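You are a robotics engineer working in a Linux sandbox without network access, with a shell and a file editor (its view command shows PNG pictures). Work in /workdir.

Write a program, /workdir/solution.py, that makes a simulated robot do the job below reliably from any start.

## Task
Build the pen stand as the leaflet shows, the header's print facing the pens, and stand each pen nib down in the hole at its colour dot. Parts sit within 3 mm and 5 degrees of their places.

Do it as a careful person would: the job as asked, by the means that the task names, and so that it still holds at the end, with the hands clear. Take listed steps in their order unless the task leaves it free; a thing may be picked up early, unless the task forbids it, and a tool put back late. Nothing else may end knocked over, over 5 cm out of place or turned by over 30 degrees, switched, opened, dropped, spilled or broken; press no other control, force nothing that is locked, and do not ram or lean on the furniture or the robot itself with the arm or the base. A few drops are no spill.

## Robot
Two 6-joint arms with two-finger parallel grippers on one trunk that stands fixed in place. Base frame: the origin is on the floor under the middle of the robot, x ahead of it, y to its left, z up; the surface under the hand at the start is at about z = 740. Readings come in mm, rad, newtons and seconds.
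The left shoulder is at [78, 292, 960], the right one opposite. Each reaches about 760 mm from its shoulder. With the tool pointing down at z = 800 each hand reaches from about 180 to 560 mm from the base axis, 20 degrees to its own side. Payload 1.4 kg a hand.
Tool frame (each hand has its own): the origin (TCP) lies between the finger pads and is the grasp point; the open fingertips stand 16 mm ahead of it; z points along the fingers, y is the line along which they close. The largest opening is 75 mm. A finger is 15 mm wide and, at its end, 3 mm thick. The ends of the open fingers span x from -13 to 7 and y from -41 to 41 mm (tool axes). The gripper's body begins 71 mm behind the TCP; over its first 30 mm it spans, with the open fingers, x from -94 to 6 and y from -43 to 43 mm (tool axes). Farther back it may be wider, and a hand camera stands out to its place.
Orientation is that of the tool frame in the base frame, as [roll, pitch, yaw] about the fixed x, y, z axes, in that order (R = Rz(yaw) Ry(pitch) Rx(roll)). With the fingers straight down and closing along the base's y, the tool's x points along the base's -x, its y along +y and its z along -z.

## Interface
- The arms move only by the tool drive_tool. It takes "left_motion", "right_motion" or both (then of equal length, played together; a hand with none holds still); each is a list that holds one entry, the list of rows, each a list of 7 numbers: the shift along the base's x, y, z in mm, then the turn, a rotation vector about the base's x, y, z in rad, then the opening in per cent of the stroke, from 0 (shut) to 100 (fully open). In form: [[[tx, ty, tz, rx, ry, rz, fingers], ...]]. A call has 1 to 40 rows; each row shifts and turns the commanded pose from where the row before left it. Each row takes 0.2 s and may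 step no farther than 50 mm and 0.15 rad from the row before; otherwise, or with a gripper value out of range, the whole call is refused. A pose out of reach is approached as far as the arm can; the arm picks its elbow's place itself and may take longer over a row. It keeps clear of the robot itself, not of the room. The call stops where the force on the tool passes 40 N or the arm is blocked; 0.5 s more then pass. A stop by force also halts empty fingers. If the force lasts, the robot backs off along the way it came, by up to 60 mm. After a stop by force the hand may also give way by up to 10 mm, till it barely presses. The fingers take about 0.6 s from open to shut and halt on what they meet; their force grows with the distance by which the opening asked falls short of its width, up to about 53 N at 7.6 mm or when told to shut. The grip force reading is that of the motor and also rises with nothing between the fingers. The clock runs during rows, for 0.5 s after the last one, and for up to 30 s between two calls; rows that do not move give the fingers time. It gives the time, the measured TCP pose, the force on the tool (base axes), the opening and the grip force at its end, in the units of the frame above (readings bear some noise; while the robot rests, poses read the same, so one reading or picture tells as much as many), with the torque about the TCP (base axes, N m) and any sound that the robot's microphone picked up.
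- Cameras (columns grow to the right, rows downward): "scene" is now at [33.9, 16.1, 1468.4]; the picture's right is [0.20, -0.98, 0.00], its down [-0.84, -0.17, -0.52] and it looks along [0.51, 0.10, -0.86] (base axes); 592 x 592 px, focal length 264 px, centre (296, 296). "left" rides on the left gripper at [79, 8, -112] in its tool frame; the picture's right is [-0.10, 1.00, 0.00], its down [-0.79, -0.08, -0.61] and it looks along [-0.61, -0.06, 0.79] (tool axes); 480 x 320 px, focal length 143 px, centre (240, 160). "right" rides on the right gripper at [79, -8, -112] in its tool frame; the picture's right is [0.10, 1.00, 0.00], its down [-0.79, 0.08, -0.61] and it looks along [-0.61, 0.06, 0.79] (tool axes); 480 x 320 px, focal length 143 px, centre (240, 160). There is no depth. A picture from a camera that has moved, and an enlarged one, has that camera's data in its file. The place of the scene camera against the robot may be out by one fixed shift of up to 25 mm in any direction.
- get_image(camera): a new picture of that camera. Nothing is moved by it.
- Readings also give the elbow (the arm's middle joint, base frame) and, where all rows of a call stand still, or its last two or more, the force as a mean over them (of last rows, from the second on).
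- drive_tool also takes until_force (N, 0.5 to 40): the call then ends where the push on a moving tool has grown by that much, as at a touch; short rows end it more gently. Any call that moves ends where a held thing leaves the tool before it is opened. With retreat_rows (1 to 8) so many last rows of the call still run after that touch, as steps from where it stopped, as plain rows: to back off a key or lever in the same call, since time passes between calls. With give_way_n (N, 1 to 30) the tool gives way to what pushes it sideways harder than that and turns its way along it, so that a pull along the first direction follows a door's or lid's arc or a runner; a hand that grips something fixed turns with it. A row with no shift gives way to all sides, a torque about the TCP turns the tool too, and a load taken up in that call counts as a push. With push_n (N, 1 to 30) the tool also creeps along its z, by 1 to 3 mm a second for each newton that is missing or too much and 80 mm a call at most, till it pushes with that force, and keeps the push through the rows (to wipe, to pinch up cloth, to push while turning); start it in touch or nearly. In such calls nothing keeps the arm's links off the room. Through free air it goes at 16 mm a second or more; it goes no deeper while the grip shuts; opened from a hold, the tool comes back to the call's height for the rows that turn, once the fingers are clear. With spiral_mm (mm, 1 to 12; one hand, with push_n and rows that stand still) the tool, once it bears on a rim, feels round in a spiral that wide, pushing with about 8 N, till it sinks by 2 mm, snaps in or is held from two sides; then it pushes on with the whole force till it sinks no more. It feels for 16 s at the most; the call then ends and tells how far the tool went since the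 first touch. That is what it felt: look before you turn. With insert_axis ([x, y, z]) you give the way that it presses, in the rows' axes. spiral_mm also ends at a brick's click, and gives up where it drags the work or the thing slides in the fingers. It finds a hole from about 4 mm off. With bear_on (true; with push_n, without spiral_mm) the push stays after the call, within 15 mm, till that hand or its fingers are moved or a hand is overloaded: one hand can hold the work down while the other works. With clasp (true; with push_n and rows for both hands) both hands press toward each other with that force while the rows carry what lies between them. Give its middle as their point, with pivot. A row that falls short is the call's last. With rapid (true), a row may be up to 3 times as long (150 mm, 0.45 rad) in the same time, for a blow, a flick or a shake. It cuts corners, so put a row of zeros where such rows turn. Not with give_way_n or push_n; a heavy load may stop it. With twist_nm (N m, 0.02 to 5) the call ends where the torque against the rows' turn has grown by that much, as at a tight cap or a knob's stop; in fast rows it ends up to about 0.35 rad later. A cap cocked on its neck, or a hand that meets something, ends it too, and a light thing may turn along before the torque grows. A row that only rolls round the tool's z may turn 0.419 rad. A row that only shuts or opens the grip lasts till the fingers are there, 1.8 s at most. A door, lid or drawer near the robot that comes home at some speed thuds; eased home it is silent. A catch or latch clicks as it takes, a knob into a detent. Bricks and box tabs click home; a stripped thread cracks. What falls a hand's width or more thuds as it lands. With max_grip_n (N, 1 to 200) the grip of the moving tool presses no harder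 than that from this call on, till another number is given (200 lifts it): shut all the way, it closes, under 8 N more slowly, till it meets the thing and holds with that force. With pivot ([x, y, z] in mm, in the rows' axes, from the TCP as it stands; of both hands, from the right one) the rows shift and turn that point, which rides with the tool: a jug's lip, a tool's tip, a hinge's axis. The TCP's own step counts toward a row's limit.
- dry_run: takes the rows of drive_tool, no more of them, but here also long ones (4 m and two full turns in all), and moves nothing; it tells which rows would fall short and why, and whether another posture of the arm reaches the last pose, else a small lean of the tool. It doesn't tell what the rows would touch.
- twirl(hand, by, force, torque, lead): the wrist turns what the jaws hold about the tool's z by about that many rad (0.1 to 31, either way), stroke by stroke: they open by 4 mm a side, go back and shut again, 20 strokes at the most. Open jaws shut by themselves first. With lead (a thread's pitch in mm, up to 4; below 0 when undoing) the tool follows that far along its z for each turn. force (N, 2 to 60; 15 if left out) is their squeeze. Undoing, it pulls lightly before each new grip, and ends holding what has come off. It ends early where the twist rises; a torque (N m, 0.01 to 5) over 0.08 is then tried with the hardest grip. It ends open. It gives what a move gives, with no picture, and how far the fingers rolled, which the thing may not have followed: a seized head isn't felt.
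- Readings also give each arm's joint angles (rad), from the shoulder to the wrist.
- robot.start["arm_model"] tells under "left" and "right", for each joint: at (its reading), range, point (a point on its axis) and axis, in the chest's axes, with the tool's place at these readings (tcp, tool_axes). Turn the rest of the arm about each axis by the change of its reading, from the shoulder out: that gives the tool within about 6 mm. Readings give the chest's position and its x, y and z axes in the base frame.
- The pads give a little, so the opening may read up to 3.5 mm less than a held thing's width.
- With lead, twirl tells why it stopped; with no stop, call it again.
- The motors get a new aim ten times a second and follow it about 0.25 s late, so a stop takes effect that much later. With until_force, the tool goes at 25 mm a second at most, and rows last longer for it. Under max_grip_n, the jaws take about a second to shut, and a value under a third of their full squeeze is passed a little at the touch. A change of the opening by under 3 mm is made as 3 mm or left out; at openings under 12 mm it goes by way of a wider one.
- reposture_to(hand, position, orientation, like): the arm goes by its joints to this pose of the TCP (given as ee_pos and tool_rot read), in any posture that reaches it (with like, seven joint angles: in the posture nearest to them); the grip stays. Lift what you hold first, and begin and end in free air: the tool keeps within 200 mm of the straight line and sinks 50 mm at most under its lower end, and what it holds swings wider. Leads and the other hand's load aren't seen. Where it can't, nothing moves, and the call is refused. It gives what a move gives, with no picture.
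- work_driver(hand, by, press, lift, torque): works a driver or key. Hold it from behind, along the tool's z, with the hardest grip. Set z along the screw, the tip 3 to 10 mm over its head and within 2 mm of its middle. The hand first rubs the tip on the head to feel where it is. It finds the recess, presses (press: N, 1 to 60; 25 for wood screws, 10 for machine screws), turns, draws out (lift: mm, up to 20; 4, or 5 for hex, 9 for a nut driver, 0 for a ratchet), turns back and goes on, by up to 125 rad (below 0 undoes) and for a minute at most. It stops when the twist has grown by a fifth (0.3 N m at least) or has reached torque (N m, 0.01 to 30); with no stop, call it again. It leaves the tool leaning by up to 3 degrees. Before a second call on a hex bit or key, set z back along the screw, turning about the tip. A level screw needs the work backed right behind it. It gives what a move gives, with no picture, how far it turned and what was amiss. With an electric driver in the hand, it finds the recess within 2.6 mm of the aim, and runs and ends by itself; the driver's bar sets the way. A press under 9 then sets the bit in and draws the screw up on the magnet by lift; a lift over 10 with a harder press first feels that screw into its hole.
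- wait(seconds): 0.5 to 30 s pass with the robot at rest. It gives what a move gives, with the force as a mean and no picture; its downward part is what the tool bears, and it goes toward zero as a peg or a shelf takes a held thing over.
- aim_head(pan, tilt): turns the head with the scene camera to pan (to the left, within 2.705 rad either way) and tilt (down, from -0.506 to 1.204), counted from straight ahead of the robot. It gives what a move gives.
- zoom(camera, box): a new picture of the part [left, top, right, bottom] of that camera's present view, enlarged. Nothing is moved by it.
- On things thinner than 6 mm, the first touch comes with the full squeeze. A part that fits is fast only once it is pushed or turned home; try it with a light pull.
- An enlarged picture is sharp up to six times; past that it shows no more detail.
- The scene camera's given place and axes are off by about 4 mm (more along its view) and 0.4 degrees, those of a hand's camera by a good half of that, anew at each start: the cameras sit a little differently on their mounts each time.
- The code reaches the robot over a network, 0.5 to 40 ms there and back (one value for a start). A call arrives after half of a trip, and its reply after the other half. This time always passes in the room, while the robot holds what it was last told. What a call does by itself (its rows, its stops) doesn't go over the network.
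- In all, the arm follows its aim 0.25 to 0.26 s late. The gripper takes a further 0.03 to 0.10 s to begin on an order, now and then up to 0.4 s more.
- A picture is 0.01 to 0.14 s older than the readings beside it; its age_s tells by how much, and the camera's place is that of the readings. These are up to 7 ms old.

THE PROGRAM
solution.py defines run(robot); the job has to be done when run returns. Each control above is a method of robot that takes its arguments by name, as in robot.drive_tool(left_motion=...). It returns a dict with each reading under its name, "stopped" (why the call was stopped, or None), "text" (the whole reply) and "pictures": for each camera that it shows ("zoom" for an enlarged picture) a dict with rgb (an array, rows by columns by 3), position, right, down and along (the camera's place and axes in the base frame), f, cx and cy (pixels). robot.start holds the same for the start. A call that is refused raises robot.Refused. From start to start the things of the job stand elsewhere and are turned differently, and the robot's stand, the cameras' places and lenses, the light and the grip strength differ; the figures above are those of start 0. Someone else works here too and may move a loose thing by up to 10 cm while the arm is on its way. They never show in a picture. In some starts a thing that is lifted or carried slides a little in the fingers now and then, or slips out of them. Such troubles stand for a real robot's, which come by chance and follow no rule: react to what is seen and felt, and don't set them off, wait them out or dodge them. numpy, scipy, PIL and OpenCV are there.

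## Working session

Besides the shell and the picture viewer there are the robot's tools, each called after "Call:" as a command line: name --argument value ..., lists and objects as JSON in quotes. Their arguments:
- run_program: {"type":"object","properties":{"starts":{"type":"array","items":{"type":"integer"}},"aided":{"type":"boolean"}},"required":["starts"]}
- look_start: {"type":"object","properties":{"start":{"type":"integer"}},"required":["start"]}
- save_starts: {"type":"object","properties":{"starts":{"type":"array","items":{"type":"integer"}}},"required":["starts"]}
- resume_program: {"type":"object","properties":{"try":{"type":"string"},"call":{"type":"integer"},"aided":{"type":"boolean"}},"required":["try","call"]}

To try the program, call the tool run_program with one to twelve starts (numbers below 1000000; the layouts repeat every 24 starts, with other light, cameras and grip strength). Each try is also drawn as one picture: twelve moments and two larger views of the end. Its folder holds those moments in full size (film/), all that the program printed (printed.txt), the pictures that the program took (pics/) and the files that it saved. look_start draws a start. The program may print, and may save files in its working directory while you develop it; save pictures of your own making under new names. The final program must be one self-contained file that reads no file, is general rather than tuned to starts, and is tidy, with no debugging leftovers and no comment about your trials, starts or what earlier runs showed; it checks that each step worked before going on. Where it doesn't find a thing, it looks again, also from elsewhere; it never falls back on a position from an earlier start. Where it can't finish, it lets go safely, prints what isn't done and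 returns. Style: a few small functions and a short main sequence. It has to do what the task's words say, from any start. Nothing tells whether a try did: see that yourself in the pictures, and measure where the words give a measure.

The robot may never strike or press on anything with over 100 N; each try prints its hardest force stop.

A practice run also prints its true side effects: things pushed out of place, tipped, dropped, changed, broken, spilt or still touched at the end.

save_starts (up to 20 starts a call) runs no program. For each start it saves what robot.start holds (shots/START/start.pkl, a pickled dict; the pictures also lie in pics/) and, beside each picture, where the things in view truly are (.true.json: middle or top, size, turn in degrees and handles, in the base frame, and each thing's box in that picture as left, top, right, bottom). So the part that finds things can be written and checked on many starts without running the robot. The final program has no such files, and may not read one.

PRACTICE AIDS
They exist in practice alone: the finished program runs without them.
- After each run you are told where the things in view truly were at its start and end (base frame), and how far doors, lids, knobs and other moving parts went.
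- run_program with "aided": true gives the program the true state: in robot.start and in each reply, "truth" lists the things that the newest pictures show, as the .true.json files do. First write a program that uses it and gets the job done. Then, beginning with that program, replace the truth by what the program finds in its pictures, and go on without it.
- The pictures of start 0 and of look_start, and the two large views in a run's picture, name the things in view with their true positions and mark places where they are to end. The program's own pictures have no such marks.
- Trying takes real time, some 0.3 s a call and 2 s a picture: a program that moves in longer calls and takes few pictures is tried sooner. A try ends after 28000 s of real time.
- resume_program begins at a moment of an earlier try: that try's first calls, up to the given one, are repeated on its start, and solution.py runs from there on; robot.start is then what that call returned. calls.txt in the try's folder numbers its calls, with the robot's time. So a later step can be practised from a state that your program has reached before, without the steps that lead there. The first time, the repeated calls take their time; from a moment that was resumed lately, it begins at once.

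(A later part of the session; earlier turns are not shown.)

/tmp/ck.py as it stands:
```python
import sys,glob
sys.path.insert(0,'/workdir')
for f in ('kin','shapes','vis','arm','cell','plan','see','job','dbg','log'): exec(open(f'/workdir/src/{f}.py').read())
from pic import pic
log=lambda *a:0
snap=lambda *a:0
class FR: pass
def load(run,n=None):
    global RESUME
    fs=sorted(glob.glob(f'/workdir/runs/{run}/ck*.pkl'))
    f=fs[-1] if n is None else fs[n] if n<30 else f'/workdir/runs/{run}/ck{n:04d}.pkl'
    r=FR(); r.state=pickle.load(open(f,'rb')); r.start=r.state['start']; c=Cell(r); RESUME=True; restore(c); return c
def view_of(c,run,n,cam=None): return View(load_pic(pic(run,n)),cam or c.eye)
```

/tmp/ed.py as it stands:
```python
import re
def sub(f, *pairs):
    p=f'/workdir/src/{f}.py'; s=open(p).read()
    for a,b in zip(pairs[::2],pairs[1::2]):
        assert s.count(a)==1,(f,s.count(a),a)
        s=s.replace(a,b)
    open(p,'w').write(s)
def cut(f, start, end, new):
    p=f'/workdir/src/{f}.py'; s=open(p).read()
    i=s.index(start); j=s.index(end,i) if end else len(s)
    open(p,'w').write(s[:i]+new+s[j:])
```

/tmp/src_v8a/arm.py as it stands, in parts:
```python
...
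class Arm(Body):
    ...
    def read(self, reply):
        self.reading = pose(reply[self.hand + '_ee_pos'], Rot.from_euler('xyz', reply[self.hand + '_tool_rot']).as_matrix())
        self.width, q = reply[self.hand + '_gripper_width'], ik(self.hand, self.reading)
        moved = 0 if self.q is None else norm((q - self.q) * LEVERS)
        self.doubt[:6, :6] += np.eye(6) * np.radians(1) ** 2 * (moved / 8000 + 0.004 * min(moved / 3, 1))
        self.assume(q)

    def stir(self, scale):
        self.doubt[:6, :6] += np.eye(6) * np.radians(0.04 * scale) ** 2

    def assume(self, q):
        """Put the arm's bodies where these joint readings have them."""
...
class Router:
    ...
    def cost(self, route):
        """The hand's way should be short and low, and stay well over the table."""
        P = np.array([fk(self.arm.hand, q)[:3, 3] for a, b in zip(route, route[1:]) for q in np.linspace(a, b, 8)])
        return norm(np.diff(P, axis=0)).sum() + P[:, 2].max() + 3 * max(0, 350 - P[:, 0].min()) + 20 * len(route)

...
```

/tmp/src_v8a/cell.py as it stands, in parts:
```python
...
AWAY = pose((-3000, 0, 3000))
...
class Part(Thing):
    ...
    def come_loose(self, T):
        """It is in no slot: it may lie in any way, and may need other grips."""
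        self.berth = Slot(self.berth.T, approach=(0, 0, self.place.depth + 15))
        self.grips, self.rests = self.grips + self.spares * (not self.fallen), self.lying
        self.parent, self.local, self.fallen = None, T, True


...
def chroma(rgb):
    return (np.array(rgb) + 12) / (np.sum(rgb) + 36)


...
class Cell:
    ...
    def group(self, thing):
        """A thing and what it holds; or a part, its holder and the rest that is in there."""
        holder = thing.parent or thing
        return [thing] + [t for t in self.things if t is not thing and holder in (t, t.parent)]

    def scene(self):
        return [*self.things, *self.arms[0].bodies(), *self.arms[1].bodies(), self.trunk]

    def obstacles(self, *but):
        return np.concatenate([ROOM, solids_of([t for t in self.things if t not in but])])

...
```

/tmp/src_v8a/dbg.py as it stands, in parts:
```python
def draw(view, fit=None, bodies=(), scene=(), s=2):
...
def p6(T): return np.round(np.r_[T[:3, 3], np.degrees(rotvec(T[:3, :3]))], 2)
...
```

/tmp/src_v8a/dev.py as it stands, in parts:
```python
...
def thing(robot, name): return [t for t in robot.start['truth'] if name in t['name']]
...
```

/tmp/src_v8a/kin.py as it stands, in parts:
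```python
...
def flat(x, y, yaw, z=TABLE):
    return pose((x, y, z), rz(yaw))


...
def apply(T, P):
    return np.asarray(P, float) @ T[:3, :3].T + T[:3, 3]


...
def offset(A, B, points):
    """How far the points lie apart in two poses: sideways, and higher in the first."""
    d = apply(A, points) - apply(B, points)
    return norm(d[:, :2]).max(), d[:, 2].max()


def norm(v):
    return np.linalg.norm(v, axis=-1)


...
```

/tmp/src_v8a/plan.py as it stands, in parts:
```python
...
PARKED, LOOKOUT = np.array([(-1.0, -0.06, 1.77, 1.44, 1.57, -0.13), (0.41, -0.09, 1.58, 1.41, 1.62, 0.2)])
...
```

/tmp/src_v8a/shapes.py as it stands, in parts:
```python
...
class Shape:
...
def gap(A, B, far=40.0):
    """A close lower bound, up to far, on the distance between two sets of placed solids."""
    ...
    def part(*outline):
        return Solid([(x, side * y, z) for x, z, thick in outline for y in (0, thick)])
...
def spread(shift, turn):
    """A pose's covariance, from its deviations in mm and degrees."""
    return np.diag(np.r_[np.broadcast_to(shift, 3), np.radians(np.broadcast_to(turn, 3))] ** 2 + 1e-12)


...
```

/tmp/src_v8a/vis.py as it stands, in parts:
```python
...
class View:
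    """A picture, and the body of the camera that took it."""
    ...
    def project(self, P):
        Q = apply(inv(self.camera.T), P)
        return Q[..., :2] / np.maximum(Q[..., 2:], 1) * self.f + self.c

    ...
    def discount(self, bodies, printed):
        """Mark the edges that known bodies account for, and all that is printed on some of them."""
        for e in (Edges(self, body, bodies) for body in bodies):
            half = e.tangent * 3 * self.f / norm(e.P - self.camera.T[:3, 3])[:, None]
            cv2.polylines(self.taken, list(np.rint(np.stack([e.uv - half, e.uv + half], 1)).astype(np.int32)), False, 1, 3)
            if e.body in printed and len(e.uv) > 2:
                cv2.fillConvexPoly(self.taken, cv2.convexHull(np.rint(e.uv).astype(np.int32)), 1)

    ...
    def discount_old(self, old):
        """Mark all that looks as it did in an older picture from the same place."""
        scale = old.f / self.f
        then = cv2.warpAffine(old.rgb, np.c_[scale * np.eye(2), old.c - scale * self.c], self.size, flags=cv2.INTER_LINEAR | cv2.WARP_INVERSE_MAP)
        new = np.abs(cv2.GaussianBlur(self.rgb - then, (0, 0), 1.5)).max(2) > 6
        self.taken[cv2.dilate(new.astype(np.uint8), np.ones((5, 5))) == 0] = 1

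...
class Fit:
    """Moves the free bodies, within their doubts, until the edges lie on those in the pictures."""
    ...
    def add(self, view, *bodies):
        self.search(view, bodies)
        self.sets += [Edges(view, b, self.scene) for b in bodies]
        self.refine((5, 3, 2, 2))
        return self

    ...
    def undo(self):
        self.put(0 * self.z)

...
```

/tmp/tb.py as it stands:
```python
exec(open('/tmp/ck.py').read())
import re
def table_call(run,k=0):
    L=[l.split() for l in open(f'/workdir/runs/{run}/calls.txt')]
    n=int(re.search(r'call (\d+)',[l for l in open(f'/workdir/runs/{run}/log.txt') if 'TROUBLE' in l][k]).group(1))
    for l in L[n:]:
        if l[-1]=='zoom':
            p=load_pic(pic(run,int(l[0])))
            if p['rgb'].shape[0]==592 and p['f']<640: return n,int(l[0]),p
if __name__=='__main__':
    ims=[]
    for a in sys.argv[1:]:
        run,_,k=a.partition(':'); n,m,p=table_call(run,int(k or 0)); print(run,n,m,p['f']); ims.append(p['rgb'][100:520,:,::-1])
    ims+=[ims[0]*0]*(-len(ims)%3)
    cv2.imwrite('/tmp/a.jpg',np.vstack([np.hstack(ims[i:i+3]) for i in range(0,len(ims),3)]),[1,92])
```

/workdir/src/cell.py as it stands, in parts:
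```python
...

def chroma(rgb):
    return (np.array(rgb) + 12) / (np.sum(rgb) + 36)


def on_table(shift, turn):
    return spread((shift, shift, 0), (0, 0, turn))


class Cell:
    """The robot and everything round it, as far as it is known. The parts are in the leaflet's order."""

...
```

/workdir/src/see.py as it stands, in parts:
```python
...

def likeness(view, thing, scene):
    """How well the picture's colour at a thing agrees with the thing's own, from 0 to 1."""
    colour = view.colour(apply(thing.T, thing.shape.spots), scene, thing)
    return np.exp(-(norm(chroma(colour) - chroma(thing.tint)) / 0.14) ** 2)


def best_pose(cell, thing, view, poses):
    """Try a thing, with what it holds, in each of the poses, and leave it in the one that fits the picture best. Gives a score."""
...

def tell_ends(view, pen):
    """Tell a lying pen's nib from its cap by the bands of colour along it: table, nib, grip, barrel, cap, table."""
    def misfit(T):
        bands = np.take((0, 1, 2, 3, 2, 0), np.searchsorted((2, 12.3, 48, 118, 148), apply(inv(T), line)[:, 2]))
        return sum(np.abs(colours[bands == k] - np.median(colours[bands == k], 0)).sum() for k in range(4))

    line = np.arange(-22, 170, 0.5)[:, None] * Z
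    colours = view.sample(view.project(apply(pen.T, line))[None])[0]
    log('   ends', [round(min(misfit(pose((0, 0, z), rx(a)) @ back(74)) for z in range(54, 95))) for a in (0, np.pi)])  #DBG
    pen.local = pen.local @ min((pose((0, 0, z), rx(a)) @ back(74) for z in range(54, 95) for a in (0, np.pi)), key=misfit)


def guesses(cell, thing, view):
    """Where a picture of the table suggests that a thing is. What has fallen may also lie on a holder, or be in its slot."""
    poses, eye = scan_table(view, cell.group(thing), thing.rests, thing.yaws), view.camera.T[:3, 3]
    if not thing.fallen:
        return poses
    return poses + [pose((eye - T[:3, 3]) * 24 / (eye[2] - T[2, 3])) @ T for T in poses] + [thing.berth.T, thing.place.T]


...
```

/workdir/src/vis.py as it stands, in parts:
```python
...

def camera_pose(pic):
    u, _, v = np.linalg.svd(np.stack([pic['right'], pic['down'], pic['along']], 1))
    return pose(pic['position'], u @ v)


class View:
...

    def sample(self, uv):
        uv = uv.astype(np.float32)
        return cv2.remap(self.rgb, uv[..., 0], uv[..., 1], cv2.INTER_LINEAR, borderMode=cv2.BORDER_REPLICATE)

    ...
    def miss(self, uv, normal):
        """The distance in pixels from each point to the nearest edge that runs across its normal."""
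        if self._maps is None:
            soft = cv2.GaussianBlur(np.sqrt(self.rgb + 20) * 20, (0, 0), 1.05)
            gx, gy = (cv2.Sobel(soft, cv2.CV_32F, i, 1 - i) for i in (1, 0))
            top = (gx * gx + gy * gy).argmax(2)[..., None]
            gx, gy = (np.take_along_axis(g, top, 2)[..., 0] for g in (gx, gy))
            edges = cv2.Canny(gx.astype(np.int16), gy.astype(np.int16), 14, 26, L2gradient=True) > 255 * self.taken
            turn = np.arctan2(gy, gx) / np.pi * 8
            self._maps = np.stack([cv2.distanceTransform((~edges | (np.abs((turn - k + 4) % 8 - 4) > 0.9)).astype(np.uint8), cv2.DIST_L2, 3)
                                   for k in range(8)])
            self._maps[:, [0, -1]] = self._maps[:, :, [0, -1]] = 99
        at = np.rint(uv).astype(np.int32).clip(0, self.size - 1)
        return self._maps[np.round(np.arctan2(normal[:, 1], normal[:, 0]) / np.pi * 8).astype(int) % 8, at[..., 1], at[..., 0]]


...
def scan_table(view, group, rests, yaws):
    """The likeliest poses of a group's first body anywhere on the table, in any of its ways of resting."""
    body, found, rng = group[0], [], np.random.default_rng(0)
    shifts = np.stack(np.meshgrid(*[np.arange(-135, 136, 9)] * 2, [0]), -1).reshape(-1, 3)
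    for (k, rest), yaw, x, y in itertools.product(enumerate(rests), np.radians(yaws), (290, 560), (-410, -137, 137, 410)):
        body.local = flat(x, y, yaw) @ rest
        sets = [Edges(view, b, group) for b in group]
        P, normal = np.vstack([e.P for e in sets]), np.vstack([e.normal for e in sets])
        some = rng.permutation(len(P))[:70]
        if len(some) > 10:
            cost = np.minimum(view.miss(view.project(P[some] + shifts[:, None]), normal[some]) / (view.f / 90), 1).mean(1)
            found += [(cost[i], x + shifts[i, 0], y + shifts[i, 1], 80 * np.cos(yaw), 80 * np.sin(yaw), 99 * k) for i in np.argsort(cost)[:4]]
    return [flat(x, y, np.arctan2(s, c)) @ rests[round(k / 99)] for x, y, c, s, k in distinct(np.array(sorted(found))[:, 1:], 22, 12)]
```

```bash
cd /workdir && sed -n 131,150p runs/032_start10/log.txt | cut -c1-200; echo; sed -n 335,375p runs/032_start17/log.txt | cut -c1-200; echo; awk '/SABOTAGE pen/{n++} n>=1' runs/032_start15/log.txt | cut -c1-200 | head -30; grep -n SABOTAGE runs/032_*/log.txt; cat pic.py; cat /tmp/t11.py
```

```text
TROUBLE it found no way there; nothing moved call 160
   route left 3 30 -1 55
  look 30 base:97 rights:88 leftsi:80 all 91 z 0.8
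   review right side panel 0.88
   review left side panel 0.8
  look 31 rack:82 header:98 all 91 z 0.3
   review header 0.99
  look 32 plater:63 frontp:96 backpl:96 all 87 z 0.4
   review front plate 0.97
   review back plate 0.96
  look 33 penblo:84 pen:87 pen:75 pen:76 pen:69 pen:70 all 77 z 0.7
   review pen 0.88
   review pen 0.76
   review pen 0.76
   review pen 0.7
   review pen 0.71
  look 34 stepbl:93 all 93 z 0.4
CHECKPOINT 170 t 262.8
PICK step block right 0.25 [   0.      0.     32.   -173.87    0.     46.59] (np.int64(66), np.int64(92))
   route right 2 22 59 12

   part off 34 [-0.84 -3.49 -2.29 -0.6  -0.01 -0.91] in hand [-1.7  -0.29  1.03 -0.34 -0.29  0.03]
    settle left [ 1.24  1.36  1.95 -0.37  0.22  0.1 ] 3.3 [0. 0. 0. 0. 0. 0.]
    settle left [ 0.28 -0.15  1.33  0.05  0.08  0.21] 1.4 [ 0.02 -0.15 -0.15 -0.07 -0.08  0.02]
    settle left [ 0.43 -0.22  0.76 -0.09  0.09  0.1 ] 0.9 [ 0.03 -0.22 -0.17  0.02 -0.03  0.13]
  look 30 base:98/97/98 rights:97/91/91 leftsi:93/88/90 all 98/94/95 z 1.9
   part off 19 [-1.13  1.01  1.89 -0.08  0.07  0.05] in hand [-1.65 -0.29  1.15 -0.3  -0.29  0.04]
    settle left [ 0.6   0.22  0.07  0.09  0.08 -0.03] 0.7 [ 0.03 -0.22 -0.17  0.02 -0.03  0.13]
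    settle left [ 0.98  0.42  1.31 -0.12  0.08 -0.13] 1.8 [ 0.03 -0.17 -0.27  0.07  0.    0.12]
    settle left [-0.71  0.17 -0.05 -0.06 -0.09  0.09] 0.9 [ 0.03 -0.17 -0.38  0.13 -0.01  0.07]
  look 31 base:95/97/98 rights:96/92/88 leftsi:91/90/91 all 95/95/95 z 1.0
   part off 19 [ 0.2   0.51 -0.16  0.04 -0.04 -0.08] in hand [-1.6  -0.32  1.24 -0.25 -0.28  0.01]
    lower (0, 0, 0) [-0.81 -0.02 -1.17  0.03 -0.04 -0.04] 1.4
  look 32 base:97/97/96 rights:96/91/90 leftsi:95/89/89 all 97/94/93 z 1.0
   part off 0 [-0.09 -0.18 -0.03  0.03 -0.26  0.  ] in hand [-1.67 -0.27  1.12 -0.23 -0.27  0.02]
  look 33 leftsi:93/93/86 base:97/98/91 rights:96/92/91 all 97/96/90 z 1.1
SEATED left side panel [ 0.38  0.15 -0.41  0.02 -0.01  0.  ]
CHECKPOINT 184 t 320.4
PICK step block right 0.25 [  0.   0.  32.   0. 160.   0.] (np.int64(92), np.int64(92))
   route right 2 22 60 16
  look 34 stepbl:94/96 all 94/96 z 0.5
    settle right [0.84 0.87 0.93 0.12 0.09 0.08] 1.5 [0. 0. 0. 0. 0. 0.]
  look 35 stepbl:95/96 all 95/96 z 0.5
    settle right [ 0.15 -0.86  0.88  0.22  0.22  0.17] 1.3 [0. 0. 0. 0. 0. 0.]
   at grasp [ 0.15 -0.86  0.88  0.22  0.22  0.17]
   width step block 41.7
    settle right [ 3.13  2.21  2.48 -0.21  0.53  0.15] 4.7 [0. 0. 0. 0. 0. 0.]
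    settle right [ 0.72  0.89 -0.64 -0.17  0.12  0.16] 1.4 [-0.1  -0.39 -0.42  0.4  -0.26 -0.11]
  look 36 stepbl:95/98 all 95/98 z 0.9
   in hand [-0.08  0.14 -0.87  0.03 -0.24 -0.1 ] 41.7
TROUBLE the right hand stopped: row 7 (row 7: the arm would meet the other arm; short by 8.0 mm and 0.0 rad) call 199
   route left 2 30 -9 60
   route right 2 30 44 56
  look 37 base:98 rights:92 leftsi:89 all 95 z 0.7
   review right side panel 0.93
   review left side panel 0.89
  look 38 rack:91 header:95 all 94 z 0.4
   review header 0.96
  look 39 plater:58 frontp:99 backpl:96 all 86 z 0.2
   review front plate 0.99
   review back plate 0.97
  look 40 penblo:95 pen:78 pen:79 pen:81 pen:83 pen:84 all 84 z 0.7

SABOTAGE pen [ 499.35 -225.13  801.17    0.53    2.37 -130.96]
TROUBLE test drop call 706
   route left 1 30 42 60
   route right 1 30 60 54
find pen scene [[28.4, 0.3], [28.35, 0.3], [22.67, 0.28], [14.98, 0.26]] [383.21 324.84 773.82 -62.17  75.49  60.29]
   route left 1 45 60 60
find pen left [[42.95, 0.38], [42.94, 0.38], [41.44, 0.38], [40.48, 0.38]] [ 507.82 -476.48  757.71   50.88   78.6   -51.36]
find pen left [[40.93, 0.38], [28.97, 0.33], [28.97, 0.33]] [ 565.8  -611.02  768.34  -93.19   60.73   81.4 ]
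   ends [1674, 1125]
   route left 1 30 60 60
   route right 1 45 55 60
find pen right [[18.96, 0.27], [15.41, 0.26], [15.35, 0.26], [14.08, 0.26]] [223.97  70.19 781.64 -71.81  72.08  67.38]
  look 147 base:99 rights:93 leftsi:93 stepbl:95 header:97 frontp:98 backpl:97 pen:91 pen:92 pen:87 all 96 z 2.0
   review right side panel 0.93
   review left side panel 0.93
   review step block 0.95
   review header 0.97
   review front plate 0.99
   review back plate 0.98
   review pen 0.91
   review pen 0.92
   review pen 0.88
  look 148 rack:91 all 91 z 0.1
  look 149 plater:96 all 96 z 0.4
  look 150 penblo:99 pen:77 all 90 z 0.6
   review pen 0.78
   route right 1 30 60 54
find pen scene [[42.85, 0.66], [16.6, 0.27], [16.55, 0.25], [15.78, 0.28]] [ 501.41 -233.41  746.73   20.95   89.11  -20.59]
find pen scene [[-24.7, 0.0], [-84.58, 0.0], [-84.58, 0.0]] [ 639.2  -298.13  749.49 -114.04   24.38  113.81]
   ends [16081, 15764]
runs/032_start10/log.txt:161:SABOTAGE step block [293.2  -37.66 805.31  -4.17  -7.23 -68.24]
runs/032_start10/log.txt:298:SABOTAGE front plate [ 360.93 -264.43  784.61   -2.93    1.65  -89.38]
runs/032_start10/log.txt:392:SABOTAGE back plate [ 281.68 -278.01  778.54   -1.06   -0.1   -97.93]
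runs/032_start11/log.txt:140:SABOTAGE step block [480.08  86.87 840.63  -1.15  -1.14 -88.95]
runs/032_start11/log.txt:469:SABOTAGE pen [ 424.99 -200.74  886.42   -0.26   -7.15  -84.15]
runs/032_start13/log.txt:168:SABOTAGE step block [305.72 -23.02 870.76  -6.8   24.19 -66.77]
runs/032_start15/log.txt:150:SABOTAGE step block [ 366.21   61.76  857.77    2.04   -4.99 -116.36]
runs/032_start15/log.txt:422:SABOTAGE front plate [432.09   0.13 846.75   2.28   3.42 -80.84]
runs/032_start15/log.txt:656:SABOTAGE pen [ 499.35 -225.13  801.17    0.53    2.37 -130.96]
runs/032_start17/log.txt:490:SABOTAGE back plate [ 328.58 -180.07  905.82   15.07    6.33  -61.06]
runs/032_start2/log.txt:134:SABOTAGE step block [419.25 175.25 875.05  -1.09  10.93  -9.99]
runs/032_start2/log.txt:417:SABOTAGE pen [ 427.88 -261.47  891.08  -20.91  -19.36 -100.63]
runs/032_start3/log.txt:251:SABOTAGE back plate [ 409.96 -143.47  841.27   -0.12    7.41  -81.84]
runs/032_start3/log.txt:369:SABOTAGE pen [ 517.36 -322.22  800.41    1.06    2.52 -133.54]
runs/032_start4/log.txt:225:SABOTAGE step block [376.63  44.79 861.83 -17.86  -9.14 -91.63]
runs/032_start5/log.txt:516:SABOTAGE step block [278.58 169.06 766.26   1.45  -0.5  -90.12]
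runs/032_start5/log.txt:725:SABOTAGE pen [ 511.13 -412.6   832.7    -0.03    4.63 -148.29]
runs/032_start6/log.txt:226:SABOTAGE step block [491.23 313.27 819.69  14.51   3.09  -2.72]
runs/032_start6/log.txt:456:SABOTAGE pen [ 493.85 -205.96  851.39    9.01   -7.84 -129.93]
runs/032_start7/log.txt:195:SABOTAGE step block [294.46 -26.23 764.02  -0.26   1.15 -74.31]
runs/032_start9/log.txt:172:SABOTAGE step block [453.89 100.85 876.38   2.06  -5.2  -62.37]
import sys,os,re
# pic.py run callnumber -> file of that zoom call
def pic(run,n):
    d='/workdir/runs/'+run
    z=[int(l.split()[0]) for l in open(d+'/calls.txt') if l.split()[-1]=='zoom']
    fs=sorted((f for f in os.listdir(d+'/pics') if f.endswith('zoom.png')),key=lambda f:int(f.split('_')[0]))
    return d+'/pics/'+fs[len(fs)-len(z)+z.index(n)]
if __name__=='__main__':
    import cv2,numpy as np
    ims=[cv2.imread(pic(*(lambda r,n:(r,int(n)))(*a.split(':')))) for a in sys.argv[1:]]
    cv2.imwrite('/tmp/a.jpg',np.hstack([cv2.resize(i,(i.shape[1]*592//i.shape[0],592)) for i in ims]))
__name__='x'
exec(open('/tmp/tb.py').read())
log=print
import time
def backdrop(c,run):
    st=int(run.split('start')[1]); v=View(load_pic(pic(run,3)),c.eye)
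    with supposing(c):
        for th,n in ((c.base,'stand base'),(c.rack,'slotted'),(c.rest,'plate rest'),(c.tray,'pen block')): th.local=true_pose(st,n)
        c2=Cell(c.robot)
        for th,n in ((c2.base,'stand base'),(c2.rack,'slotted'),(c2.rest,'plate rest'),(c2.tray,'pen block'),(c2.block,'step block')): th.local=true_pose(st,n)
        v.blank([t for t in c2.things if t is not c2.leaflet])
    return v
ims=[]
for a in sys.argv[1:]:
    run,_,k=a.partition(':'); n,m,p=table_call(run,int(k or 0))
    ck=max(int(f[-8:-4]) for f in glob.glob(f'/workdir/runs/{run}/ck*.pkl') if int(f[-8:-4])<n)
    c=load(run,ck); part=missing(c)[0]; print(run,ck,part.name,'leaflet',p6(c.leaflet.T))
    for a in c.arms: a.assume(PARKED)
    part.come_loose(AWAY)
    v=View(p,c.eye); t=time.time()
    v.discount([t for t in c.things if t not in c.group(part)],(c.leaflet,c.header))
    v.discount_old(c.backdrop if c.backdrop.rgb.max()>0 else backdrop(c,run))
    print(best_pose(c,part,v,guesses(c,part,v)), apply(part.T,part.shape.middle), time.time()-t)
    v.rgb[v.taken>0]*=(1,.6,.6)
    ims.append(cv2.resize(draw(v,None,[part],c.scene()),None,fx=.5,fy=.5,interpolation=cv2.INTER_AREA)[100:560])
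ims+=[ims[0]*0]*(-len(ims)%3)
cv2.imwrite('/tmp/a.jpg',np.vstack([np.hstack(ims[i:i+3]) for i in range(0,len(ims),3)]),[1,92])
```

View /workdir/runs/032_start3/look088.jpg

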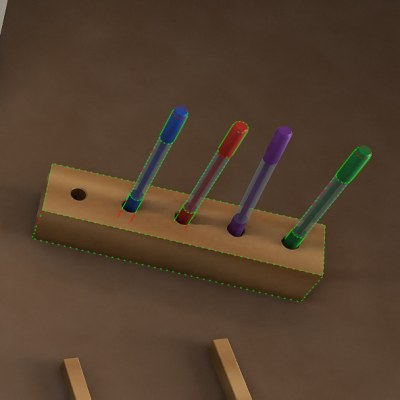

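```bash
cd /workdir && awk '/SABOTAGE/{f=1} f' runs/032_start9/log.txt | grep -v "review\|settle\|route" | cut -c1-200 | head -70; echo; awk '/SABOTAGE/{f=1} f' runs/032_start15/log.txt | grep "FALLEN\|TROUBLE\|PICK\|HANDOVER\|find\|CHECK" | cut -c1-200 | head -40; awk '/no way there/{f=1} f' runs/032_start10/log.txt | grep "settle left" | head -12
```

```text
SABOTAGE step block [453.89 100.85 876.38   2.06  -5.2  -62.37]
TROUBLE test drop call 155
find step block scene [[13.87, 0.24], [13.06, 0.24], [12.65, 0.24], [4.09, 0.21]] [403.12 357.24 781.38  62.16  74.78  73.62]
find step block left [[35.69, 0.41], [34.67, 0.41], [32.89, 0.4], [32.65, 0.4]] [ 199.62 -140.88  803.44  126.17 -126.59    5.77]
find step block left [[34.22, 0.39], [28.79, 0.37], [27.46, 0.37], [27.46, 0.37]] [ 178.54 -148.11  761.26   66.43   65.48   71.6 ]
find step block right [[59.03, 0.54], [49.26, 0.49], [41.75, 0.47], [39.49, 0.46]] [214.17 246.22 785.74  66.84 -68.37 -69.57]
find step block right [[53.63, 0.52], [53.63, 0.52], [49.38, 0.51], [35.15, 0.45]] [215.34 255.04 780.6   67.32 -68.09 -70.07]
  look 29 base:82 rights:94 leftsi:91 all 87 z 2.0
  look 30 rack:97 header:82 all 89 z 0.4
  look 31 plater:73 frontp:95 backpl:96 all 90 z 0.4
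  look 32 penblo:99 pen:78 pen:73 pen:82 pen:86 pen:84 all 85 z 0.9
   watch 39 [np.float64(0.799), np.float64(0.837), np.float64(0.898)] False
  look 33 base:96/63 rights:90/84 leftsi:78/86 stepbl:73/30 all 85/49 z 2.6
   SUSPECTS ['step block', 'left hand']
  look 34 base:96/62 rights:90/83 leftsi:78/89 stepbl:93/38 all 94/53 z 2.5
   DROPPED ['left']
  look 35 base:96 rights:90 leftsi:78 stepbl:93 all 94 z 2.0
FALLEN step block [202.52 269.11 785.37  65.78 -73.91 -65.6 ] [179.54 269.65 784.71]
CHECKPOINT 176 t 307.8
TROUBLE no hand can take the step block to its place call 176
  look 36 base:82 rights:93 leftsi:87 all 86 z 0.5
  look 37 rack:97 header:85 all 90 z 0.2
  look 38 plater:72 frontp:95 backpl:94 all 89 z 0.3
  look 39 penblo:99 pen:77 pen:76 pen:80 pen:84 pen:88 all 85 z 0.6
   watch 42 [np.float64(0.848), np.float64(0.856), np.float64(0.966)] False
  look 40 base:84/68 rights:93/80 leftsi:92/74 stepbl:80/26 all 87/57 z 2.0
   SUSPECTS ['step block', 'left hand']
  look 41 base:84/67 rights:93/80 leftsi:92/74 stepbl:95/46 all 89/63 z 2.0
FALLEN step block [207.06 274.64 783.51  78.25 -78.3  -63.14] [184.59 274.68 778.6 ]
CHECKPOINT 187 t 350.7
TROUBLE no hand can take the step block to its place call 187
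  look 42 base:83 rights:94 leftsi:87 all 86 z 0.3
  look 43 rack:98 header:84 all 91 z 0.2
  look 44 plater:71 frontp:96 backpl:95 all 89 z 0.3
  look 45 penblo:99 pen:74 pen:78 pen:80 pen:84 pen:85 all 84 z 0.5
   watch 41 [np.float64(0.79), np.float64(0.868), np.float64(0.942)] False
  look 46 base:96/65 rights:92/74 leftsi:80/93 stepbl:79/25 all 91/50 z 1.0
   SUSPECTS ['step block', 'left hand']
  look 47 base:96/65 rights:92/74 leftsi:80/93 stepbl:81/32 all 92/54 z 2.1
   DROPPED ['left']
  look 48 base:96 rights:92 leftsi:80 stepbl:81 all 92 z 2.1
FALLEN step block [206.43 284.55 786.35  78.9  -78.22 -63.24] [183.99 284.57 781.32]
CHECKPOINT 197 t 396.6
TROUBLE no hand can take the step block to its place call 197
  look 49 base:82 rights:93 leftsi:87 all 86 z 0.3
  look 50 rack:98 header:84 all 91 z 0.1
  look 51 plater:75 frontp:94 backpl:96 all 90 z 0.2
  look 52 penblo:99 pen:79 pen:78 pen:81 pen:85 pen:86 all 86 z 0.4
   watch 40 [np.float64(0.781), np.float64(0.869), np.float64(0.884)] False
  look 53 base:97/64 rights:93/74 leftsi:80/89 stepbl:88/25 all 95/50 z 1.3
   SUSPECTS ['step block', 'left hand']
  look 54 base:97/64 rights:93/74 leftsi:80/89 stepbl:86/36 all 95/55 z 1.4
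   DROPPED ['left']
  look 55 base:97 rights:93 leftsi:80 stepbl:86 all 95 z 0.5
FALLEN step block [206.46 283.46 785.85  78.54 -77.95 -63.53] [183.98 283.5  781.  ]
CHECKPOINT 207 t 442.7
TROUBLE no hand can take the step block to its place call 207
  look 56 base:82 rights:87 leftsi:89 all 85 z 0.5
  look 57 rack:99 header:85 all 91 z 0.1
  look 58 plater:72 frontp:96 backpl:97 all 90 z 0.2
  look 59 penblo:99 pen:76 pen:75 pen:80 pen:87 pen:87 all 85 z 0.3
   watch 41 [np.float64(0.775), np.float64(0.868), np.float64(0.883)] False
  look 60 base:97/62 rights:91/76 leftsi:80/89 stepbl:86/26 all 94/50 z 1.1
   SUSPECTS ['step block', 'left hand']
  look 61 base:97/62 rights:90/76 leftsi:80/89 stepbl:88/26 all 93/50 z 1.0
   DROPPED ['left']
  look 62 base:97 rights:93 leftsi:80 stepbl:88 all 95 z 0.6
FALLEN step block [207.11 283.05 786.86  80.57 -79.52 -62.33] [184.86 283.09 781.05]
CHECKPOINT 217 t 488.6
HANDOVER step block [ 354.23 -135.72 1000.96  -29.11  -66.99  -96.75] right [ 20.  -0.  14.   0. -50.  -0.] [  0.   0.  32.   0. 160.   0.]

TROUBLE test drop call 171
find step block scene [[125.5, 0.87], [125.5, 0.87], [123.48, 0.87], [123.48, 0.87]] [ 352.8    77.23  740.79   -0.19   -0.75 -109.83]
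find step block scene [[128.65, 0.88], [128.65, 0.88], [128.65, 0.88], [120.8, 0.9]] [353.23  77.56 739.52   0.02  -0.11  70.45]
FALLEN step block [353.23  77.49 739.77  -0.16  -0.15  70.41] [353.15  77.5  762.77]
CHECKPOINT 186 t 311.6
PICK step block left 0.24 [  20.     -0.     32.   -179.32    0.     15.69] (np.int64(92), np.int64(92))
TROUBLE the left hand stopped: stopped in row 8 (left hand): the held thing left the tool; the commanded pose is now the measured one call 206
find step block scene [[95.69, 0.78], [95.23, 0.77], [94.66, 0.8], [92.99, 0.76]] [311.92 145.97 766.69  82.43  41.    40.72]
find step block scene [[110.03, 0.82], [110.03, 0.82], [102.57, 0.78], [1.82, 0.43]] [314.57 147.04 760.45  83.13  41.04  41.19]
FALLEN step block [314.37 146.93 760.99  83.01  41.04  41.12] [332.65 132.98 761.01]
CHECKPOINT 220 t 381.7
TROUBLE no hand can take the step block to its place call 220
FALLEN step block [314.33 146.92 761.06  83.02  41.02  41.13] [332.61 132.97 761.08]
CHECKPOINT 231 t 413.6
TROUBLE no hand can take the step block to its place call 231
FALLEN step block [314.34 146.93 761.07  83.03  41.    41.17] [332.62 132.97 761.09]
CHECKPOINT 241 t 445.7
TROUBLE no hand can take the step block to its place call 241
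FALLEN step block [314.32 146.92 761.1   83.03  41.01  41.15] [332.6  132.96 761.12]
CHECKPOINT 251 t 477.1
HANDOVER step block [ 361.08 -113.38  909.52  -33.49   48.67   61.7 ] right [-40.     9.    23.   -45.48  97.52 -97.52] [ 20.   0.  32.   0. 160.   0.]
PICK step block right 0.25 [-40.     9.    23.   -45.48  97.52 -97.52] (np.int64(96), np.int64(96))
CHECKPOINT 338 t 643.9
PICK header right 0.25 [  60.      0.    190.   -137.89    0.    115.7 ] (np.int64(53), np.int64(53))
CHECKPOINT 394 t 733.1
PICK front plate right 0.25 [  15.     -0.     11.66 -173.87    0.     46.59] (np.int64(96), np.int64(96))
TROUBLE test drop call 431
find front plate scene [[132.71, 0.85], [131.19, 0.84], [124.57, 0.81], [121.19, 0.79]] [409.11 -15.29 742.09   0.74  -7.39 -50.2 ]
find front plate scene [[144.86, 0.9], [144.86, 0.9], [130.49, 0.88]] [408.51 -15.35 743.92  -5.25  -4.51 -50.5 ]
FALLEN front plate [405.12 -14.86 749.86  -5.71  -3.06 -50.18] [405.1  -14.54 752.84]
CHECKPOINT 447 t 846.2
PICK front plate left 0.25 [ 33.91   0.    15.45   0.   175.     0.  ] (np.int64(96), np.int64(96))
CHECKPOINT 488 t 908.7
PICK back plate left 0.25 [-100.3     0.      4.43    0.    130.      0.  ] (np.int64(96), np.int64(96))
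CHECKPOINT 543 t 999.6
CHECKPOINT 550 t 1016.3
PICK pen left 0.25 [  0.     0.   132.   132.41  76.45 -48.19] (np.int64(35), np.int64(35))
CHECKPOINT 595 t 1094.6
PICK pen right 0.25 [  0.     0.   132.    82.47 107.47 -38.46] (np.int64(35), np.int64(61))
CHECKPOINT 646 t 1183.5
    settle left [-1.68 -1.74 -0.97  0.57 -0.34  0.39] 2.8 [0. 0. 0. 0. 0. 0.]
    settle left [-0.46 -0.64 -0.13 -0.02 -0.05  0.06] 0.8 [-0.06  0.11  0.1  -0.03  0.52  0.27]
    settle left [-0.    0.01 -0.36 -0.   -0.03 -0.02] 0.4 [-0.06  0.11  0.1  -0.03  0.52  0.27]
    settle left [ 3.31 -0.47  3.11  0.1   0.8   0.  ] 4.7 [-0.06  0.11  0.1  -0.03  0.52  0.27]
    settle left [ 2.51 -0.66  1.18  0.11  0.29  0.  ] 2.9 [-0.07 -0.15  0.08 -0.13  0.49  0.27]
    settle left [ 0.26 -3.13  2.53  1.    0.22  0.34] 5.4 [0. 0. 0. 0. 0. 0.]
    settle left [ 0.24 -0.8   1.51  0.47 -0.2   0.17] 2.0 [-0.09 -0.45  0.33 -0.61  0.46  0.28]
    settle left [ 0.29 -0.78  1.07 -0.07  0.09  0.08] 1.5 [-0.05 -0.52  0.3  -0.6   0.69  0.42]
    settle left [ 0.56 -0.82  1.33  0.29 -0.04  0.03] 1.8 [-0.08 -0.51  0.19 -0.51  0.65  0.41]
    settle left [ 0.38 -0.52  0.9  -0.14  0.24 -0.07] 1.4 [-0.07 -0.53  0.14 -0.48  0.72  0.43]
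    settle left [-0.52 -0.27 -0.61  0.24  0.07  0.14] 1.0 [-0.11 -0.54  0.09 -0.44  0.64  0.38]
    settle left [-0.16  0.67 -0.62 -0.15 -0.01  0.1 ] 1.1 [-0.11 -0.59  0.23 -0.6   0.67  0.42]
```

```bash
cd /workdir && cat /tmp/tb.py; python3 /tmp/t11.py 032_start9 032_start17 032_start13 2>&1 | cut -c1-220
```

```text
exec(open('/tmp/ck.py').read())
import re
def table_call(run,k=0):
    L=[l.split() for l in open(f'/workdir/runs/{run}/calls.txt')]
    n=int(re.search(r'call (\d+)',[l for l in open(f'/workdir/runs/{run}/log.txt') if 'TROUBLE' in l][k]).group(1))
    for l in L[n:]:
        if l[-1]=='zoom':
            p=load_pic(pic(run,int(l[0])))
            if p['rgb'].shape[0]==592 and p['f']<640: return n,int(l[0]),p
if __name__=='__main__':
    ims=[]
    for a in sys.argv[1:]:
        run,_,k=a.partition(':'); n,m,p=table_call(run,int(k or 0)); print(run,n,m,p['f']); ims.append(p['rgb'][100:520,:,::-1])
    ims+=[ims[0]*0]*(-len(ims)%3)
    cv2.imwrite('/tmp/a.jpg',np.vstack([np.hstack(ims[i:i+3]) for i in range(0,len(ims),3)]),[1,92])
032_start9 136 step block leaflet [616.02  61.57 740.03  -0.07  -0.41 -81.95]
find step block scene [[13.87, 0.24], [13.06, 0.24], [12.65, 0.24], [4.09, 0.21]] [403.12 357.24 781.38  62.16  74.78  73.62]
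0.240744472632061 [425.9  360.31 782.02] 7.291977167129517
032_start17 184 step block leaflet [ 534.23 -136.83  739.99    0.13    0.24  -87.99]
find step block scene [[25.54, 0.42], [21.38, 0.4], [21.27, 0.38], [18.02, 0.37]] [ 308.6  -152.87  790.58   69.78   83.06   67.64]
0.4201201456947745 [ 331.12 -150.03  786.86] 7.488192796707153
032_start13 136 step block leaflet [594.75  56.29 739.98  -0.05  -0.1  -83.99]
find step block scene [[21.38, 0.28], [19.74, 0.27], [14.8, 0.25], [12.27, 0.24]] [397.34 222.7  786.92  56.59  83.75  85.45]
0.2809782129270117 [418.72 231.16 787.47] 6.875378608703613
```

View /tmp/a.jpg

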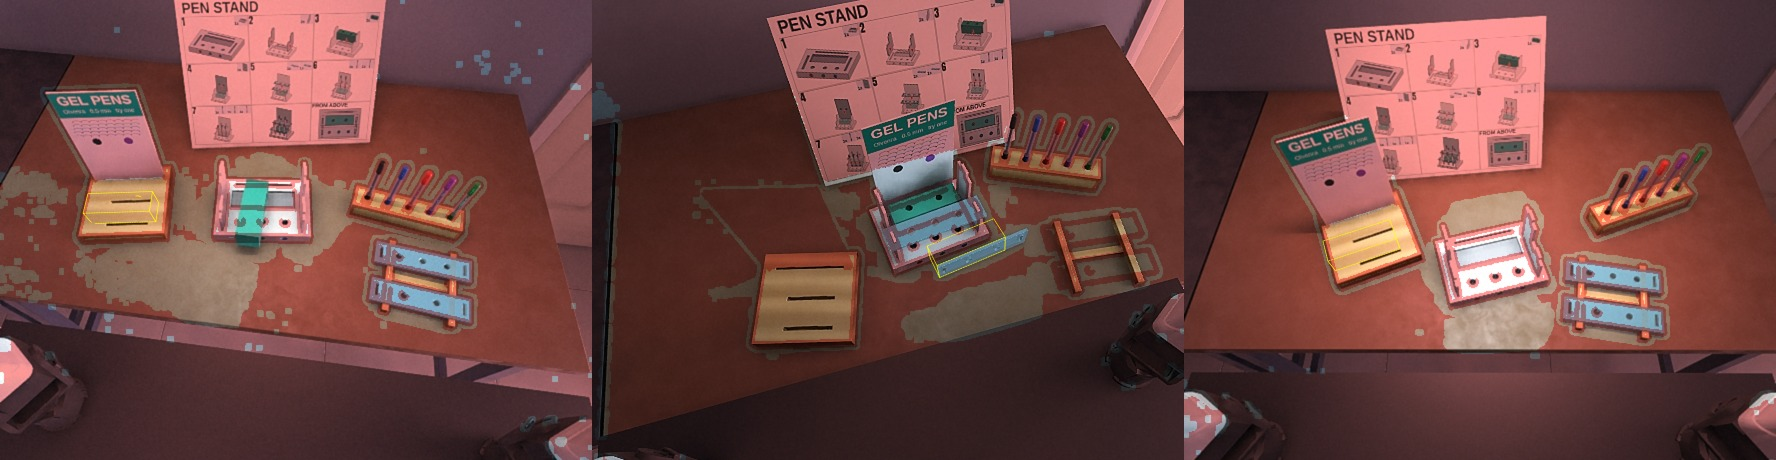

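```bash
cd /workdir && cat > /tmp/t30.py <<'E'
__name__='x'
exec(open('/tmp/tb.py').read())
log=print
run='032_start9'; n,m,p=table_call(run,0)
c=load(run,136); part=c.block
for a in c.arms: a.assume(PARKED)
part.come_loose(AWAY)
v=View(p,c.eye)
v.discount([t for t in c.things if t not in c.group(part)],(c.leaflet,c.header)); v.discount_old(c.backdrop)
G=guesses(c,part,v)
for T in G[:12]: print(apply(T,part.shape.middle), p6(T))
T=flat(453,93,0,762)@part.rests[1]
print(best_pose(c,part,v,[T]), apply(part.T,part.shape.middle))
cv2.imwrite('/tmp/a.jpg',draw(v,None,[part],c.scene())[400:800,300:800])
E
python3 /tmp/t30.py
```

```text
[461. 365. 763.] [461.   365.   786.   118.68 135.33   0.  ]
[434. 374. 763.] [434.   374.   786.   118.68 135.33   0.  ]
[434. 374. 763.] [ 434.    374.    786.    135.33 -118.68   -0.  ]
[461. 365. 761.] [438.2  362.   761.    65.57  74.77  74.77]
[461. 365. 763.] [ 461.    365.    786.    135.33 -118.68   -0.  ]
[461. 374. 763.] [461. 374. 740.   0.   0.  90.]
[443. 338. 761.] [420.2  335.   761.    65.57  74.77  74.77]
[461. 101. 761.] [461.    78.   761.     0.   127.28 127.28]
[434. 374. 761.] [411.   374.   761.    69.28  69.28  69.28]
[434. 356. 763.] [434. 356. 740.   0.   0.  90.]
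[434. 383. 763.] [434. 383. 740.  -0.  -0. -90.]
[434. 383. 763.] [434.  383.  740.    0.    0.   97.5]
find step block scene [[-28.95, 0.34]] [448.2  118.55 783.07  93.95   1.63   1.13]
0.34134325353816314 [448.89  95.61 781.48]
```

View /tmp/a.jpg

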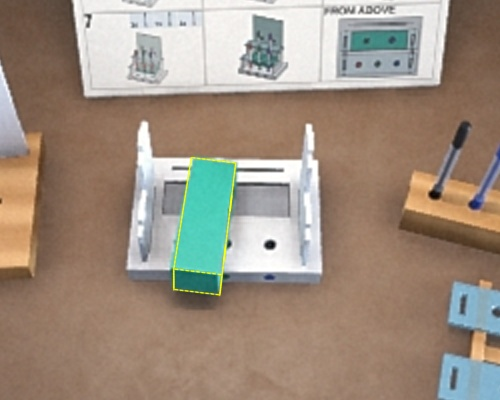

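```bash
cd /workdir && python3 - <<'E'
exec(open('/tmp/ed.py').read())
# colour helpers move to vis
cut('cell','def chroma(rgb):','def on_table','')
sub('vis','''def camera_pose(pic):''','''def chroma(rgb):
    return (np.array(rgb) + 12) / (np.sum(rgb, -1, keepdims=True) + 36)


def likeness(rgb, tint):
    """How well colours agree with a tint, from 0 to 1."""
    return np.exp(-(norm(chroma(rgb) - chroma(tint)) / 0.14) ** 2)


def camera_pose(pic):''',
'''    def sample(self, uv):''','''    def pixels(self, uv):
        """The rows and columns of points, for indexing."""
        at = np.rint(uv).astype(np.int32).clip(0, self.size - 1)
        return at[..., 1], at[..., 0]

    def sample(self, uv):''',
'''        at = np.rint(uv).astype(np.int32).clip(0, self.size - 1)
        return self._maps[np.round(np.arctan2(normal[:, 1], normal[:, 0]) / np.pi * 8).astype(int) % 8, at[..., 1], at[..., 0]]''',
'''        return self._maps[(np.round(np.arctan2(normal[:, 1], normal[:, 0]) / np.pi * 8).astype(int) % 8, *self.pixels(uv))]''',
'''    shifts = np.stack(np.meshgrid(*[np.arange(-135, 136, 9)] * 2, [0]), -1).reshape(-1, 3)
''','''    shifts = np.stack(np.meshgrid(*[np.arange(-135, 136, 9)] * 2, [0]), -1).reshape(-1, 3)
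    alike = cv2.dilate(likeness(view.rgb, body.tint), np.ones((5, 5))) if body.fallen and body.tint is not None else 0 * view.taken
''',
'''            found += [(cost[i], x''','''            cost -= 0.3 * alike[view.pixels(view.project(apply(body.T, body.shape.spots[::2]) + shifts[:, None]))].mean(1)
            found += [(cost[i], x''')
cut('see','def likeness(view','def tell_ends','''def at_rest(cell, thing):
    """Whether a thing can rest as it is: in a slot, or neither in the air nor deep in other things."""
    return (not thing.fallen or abs(gap(thing.shape.at(thing.T), cell.obstacles(thing))) < 14
            or any(offset(thing.T, slot.T, thing.guides)[0] < 12 for slot in (thing.origin, thing.place)))


def best_pose(cell, thing, view, poses):
    """Try a thing, with what it holds, in each of the poses, and leave it in the one that fits the picture best. Gives a score."""
    group, scene, ranked = cell.group(thing), cell.scene(), []
    for thing.local in poses:
        thing.doubt = spread(0, 0)
        thing.stir(14)
        fit = Fit([view.camera.parent, thing], scene).add(view, *group)
        hits = np.concatenate([e.hits * (1 - 0.65 * view.taken[view.pixels(e.uv)]) for e in fit.sets]) * at_rest(cell, thing)
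        alike = [likeness(view.colour(apply(t.T, t.shape.spots), scene, t), t.tint) for t in group if t.tint is not None]
        colour = 0.4 + 0.6 * np.mean(alike or 1)
        ranked.append((colour * (2 * hits.sum() - len(hits)), colour * hits.sum() / (len(hits) + 8), len(ranked), thing.local))
        fit.undo()
    _, score, _, thing.local = max(ranked)
    log('find', thing.name, view.camera.name, np.round(sorted(r[:2] for r in ranked)[::-1][:4], 2).tolist(), p6(thing.T))  #DBG
    return score


''')
E
cat /tmp/t11.py | head -3; ls runs | sed 's/_.*//' | uniq -c | tail -12; grep -c SABOTAGE runs/0{21,22,23,24,25,28,29,30,31,32}_*/log.txt 2>/dev/null | grep -v ":0" | wc -l
```

```text
__name__='x'
exec(open('/tmp/tb.py').read())
log=print
      1 021
      1 022
     12 023
      1 024
      1 025
     12 026
     12 027
     12 028
      1 029
      1 030
     12 031
     12 032
44
```

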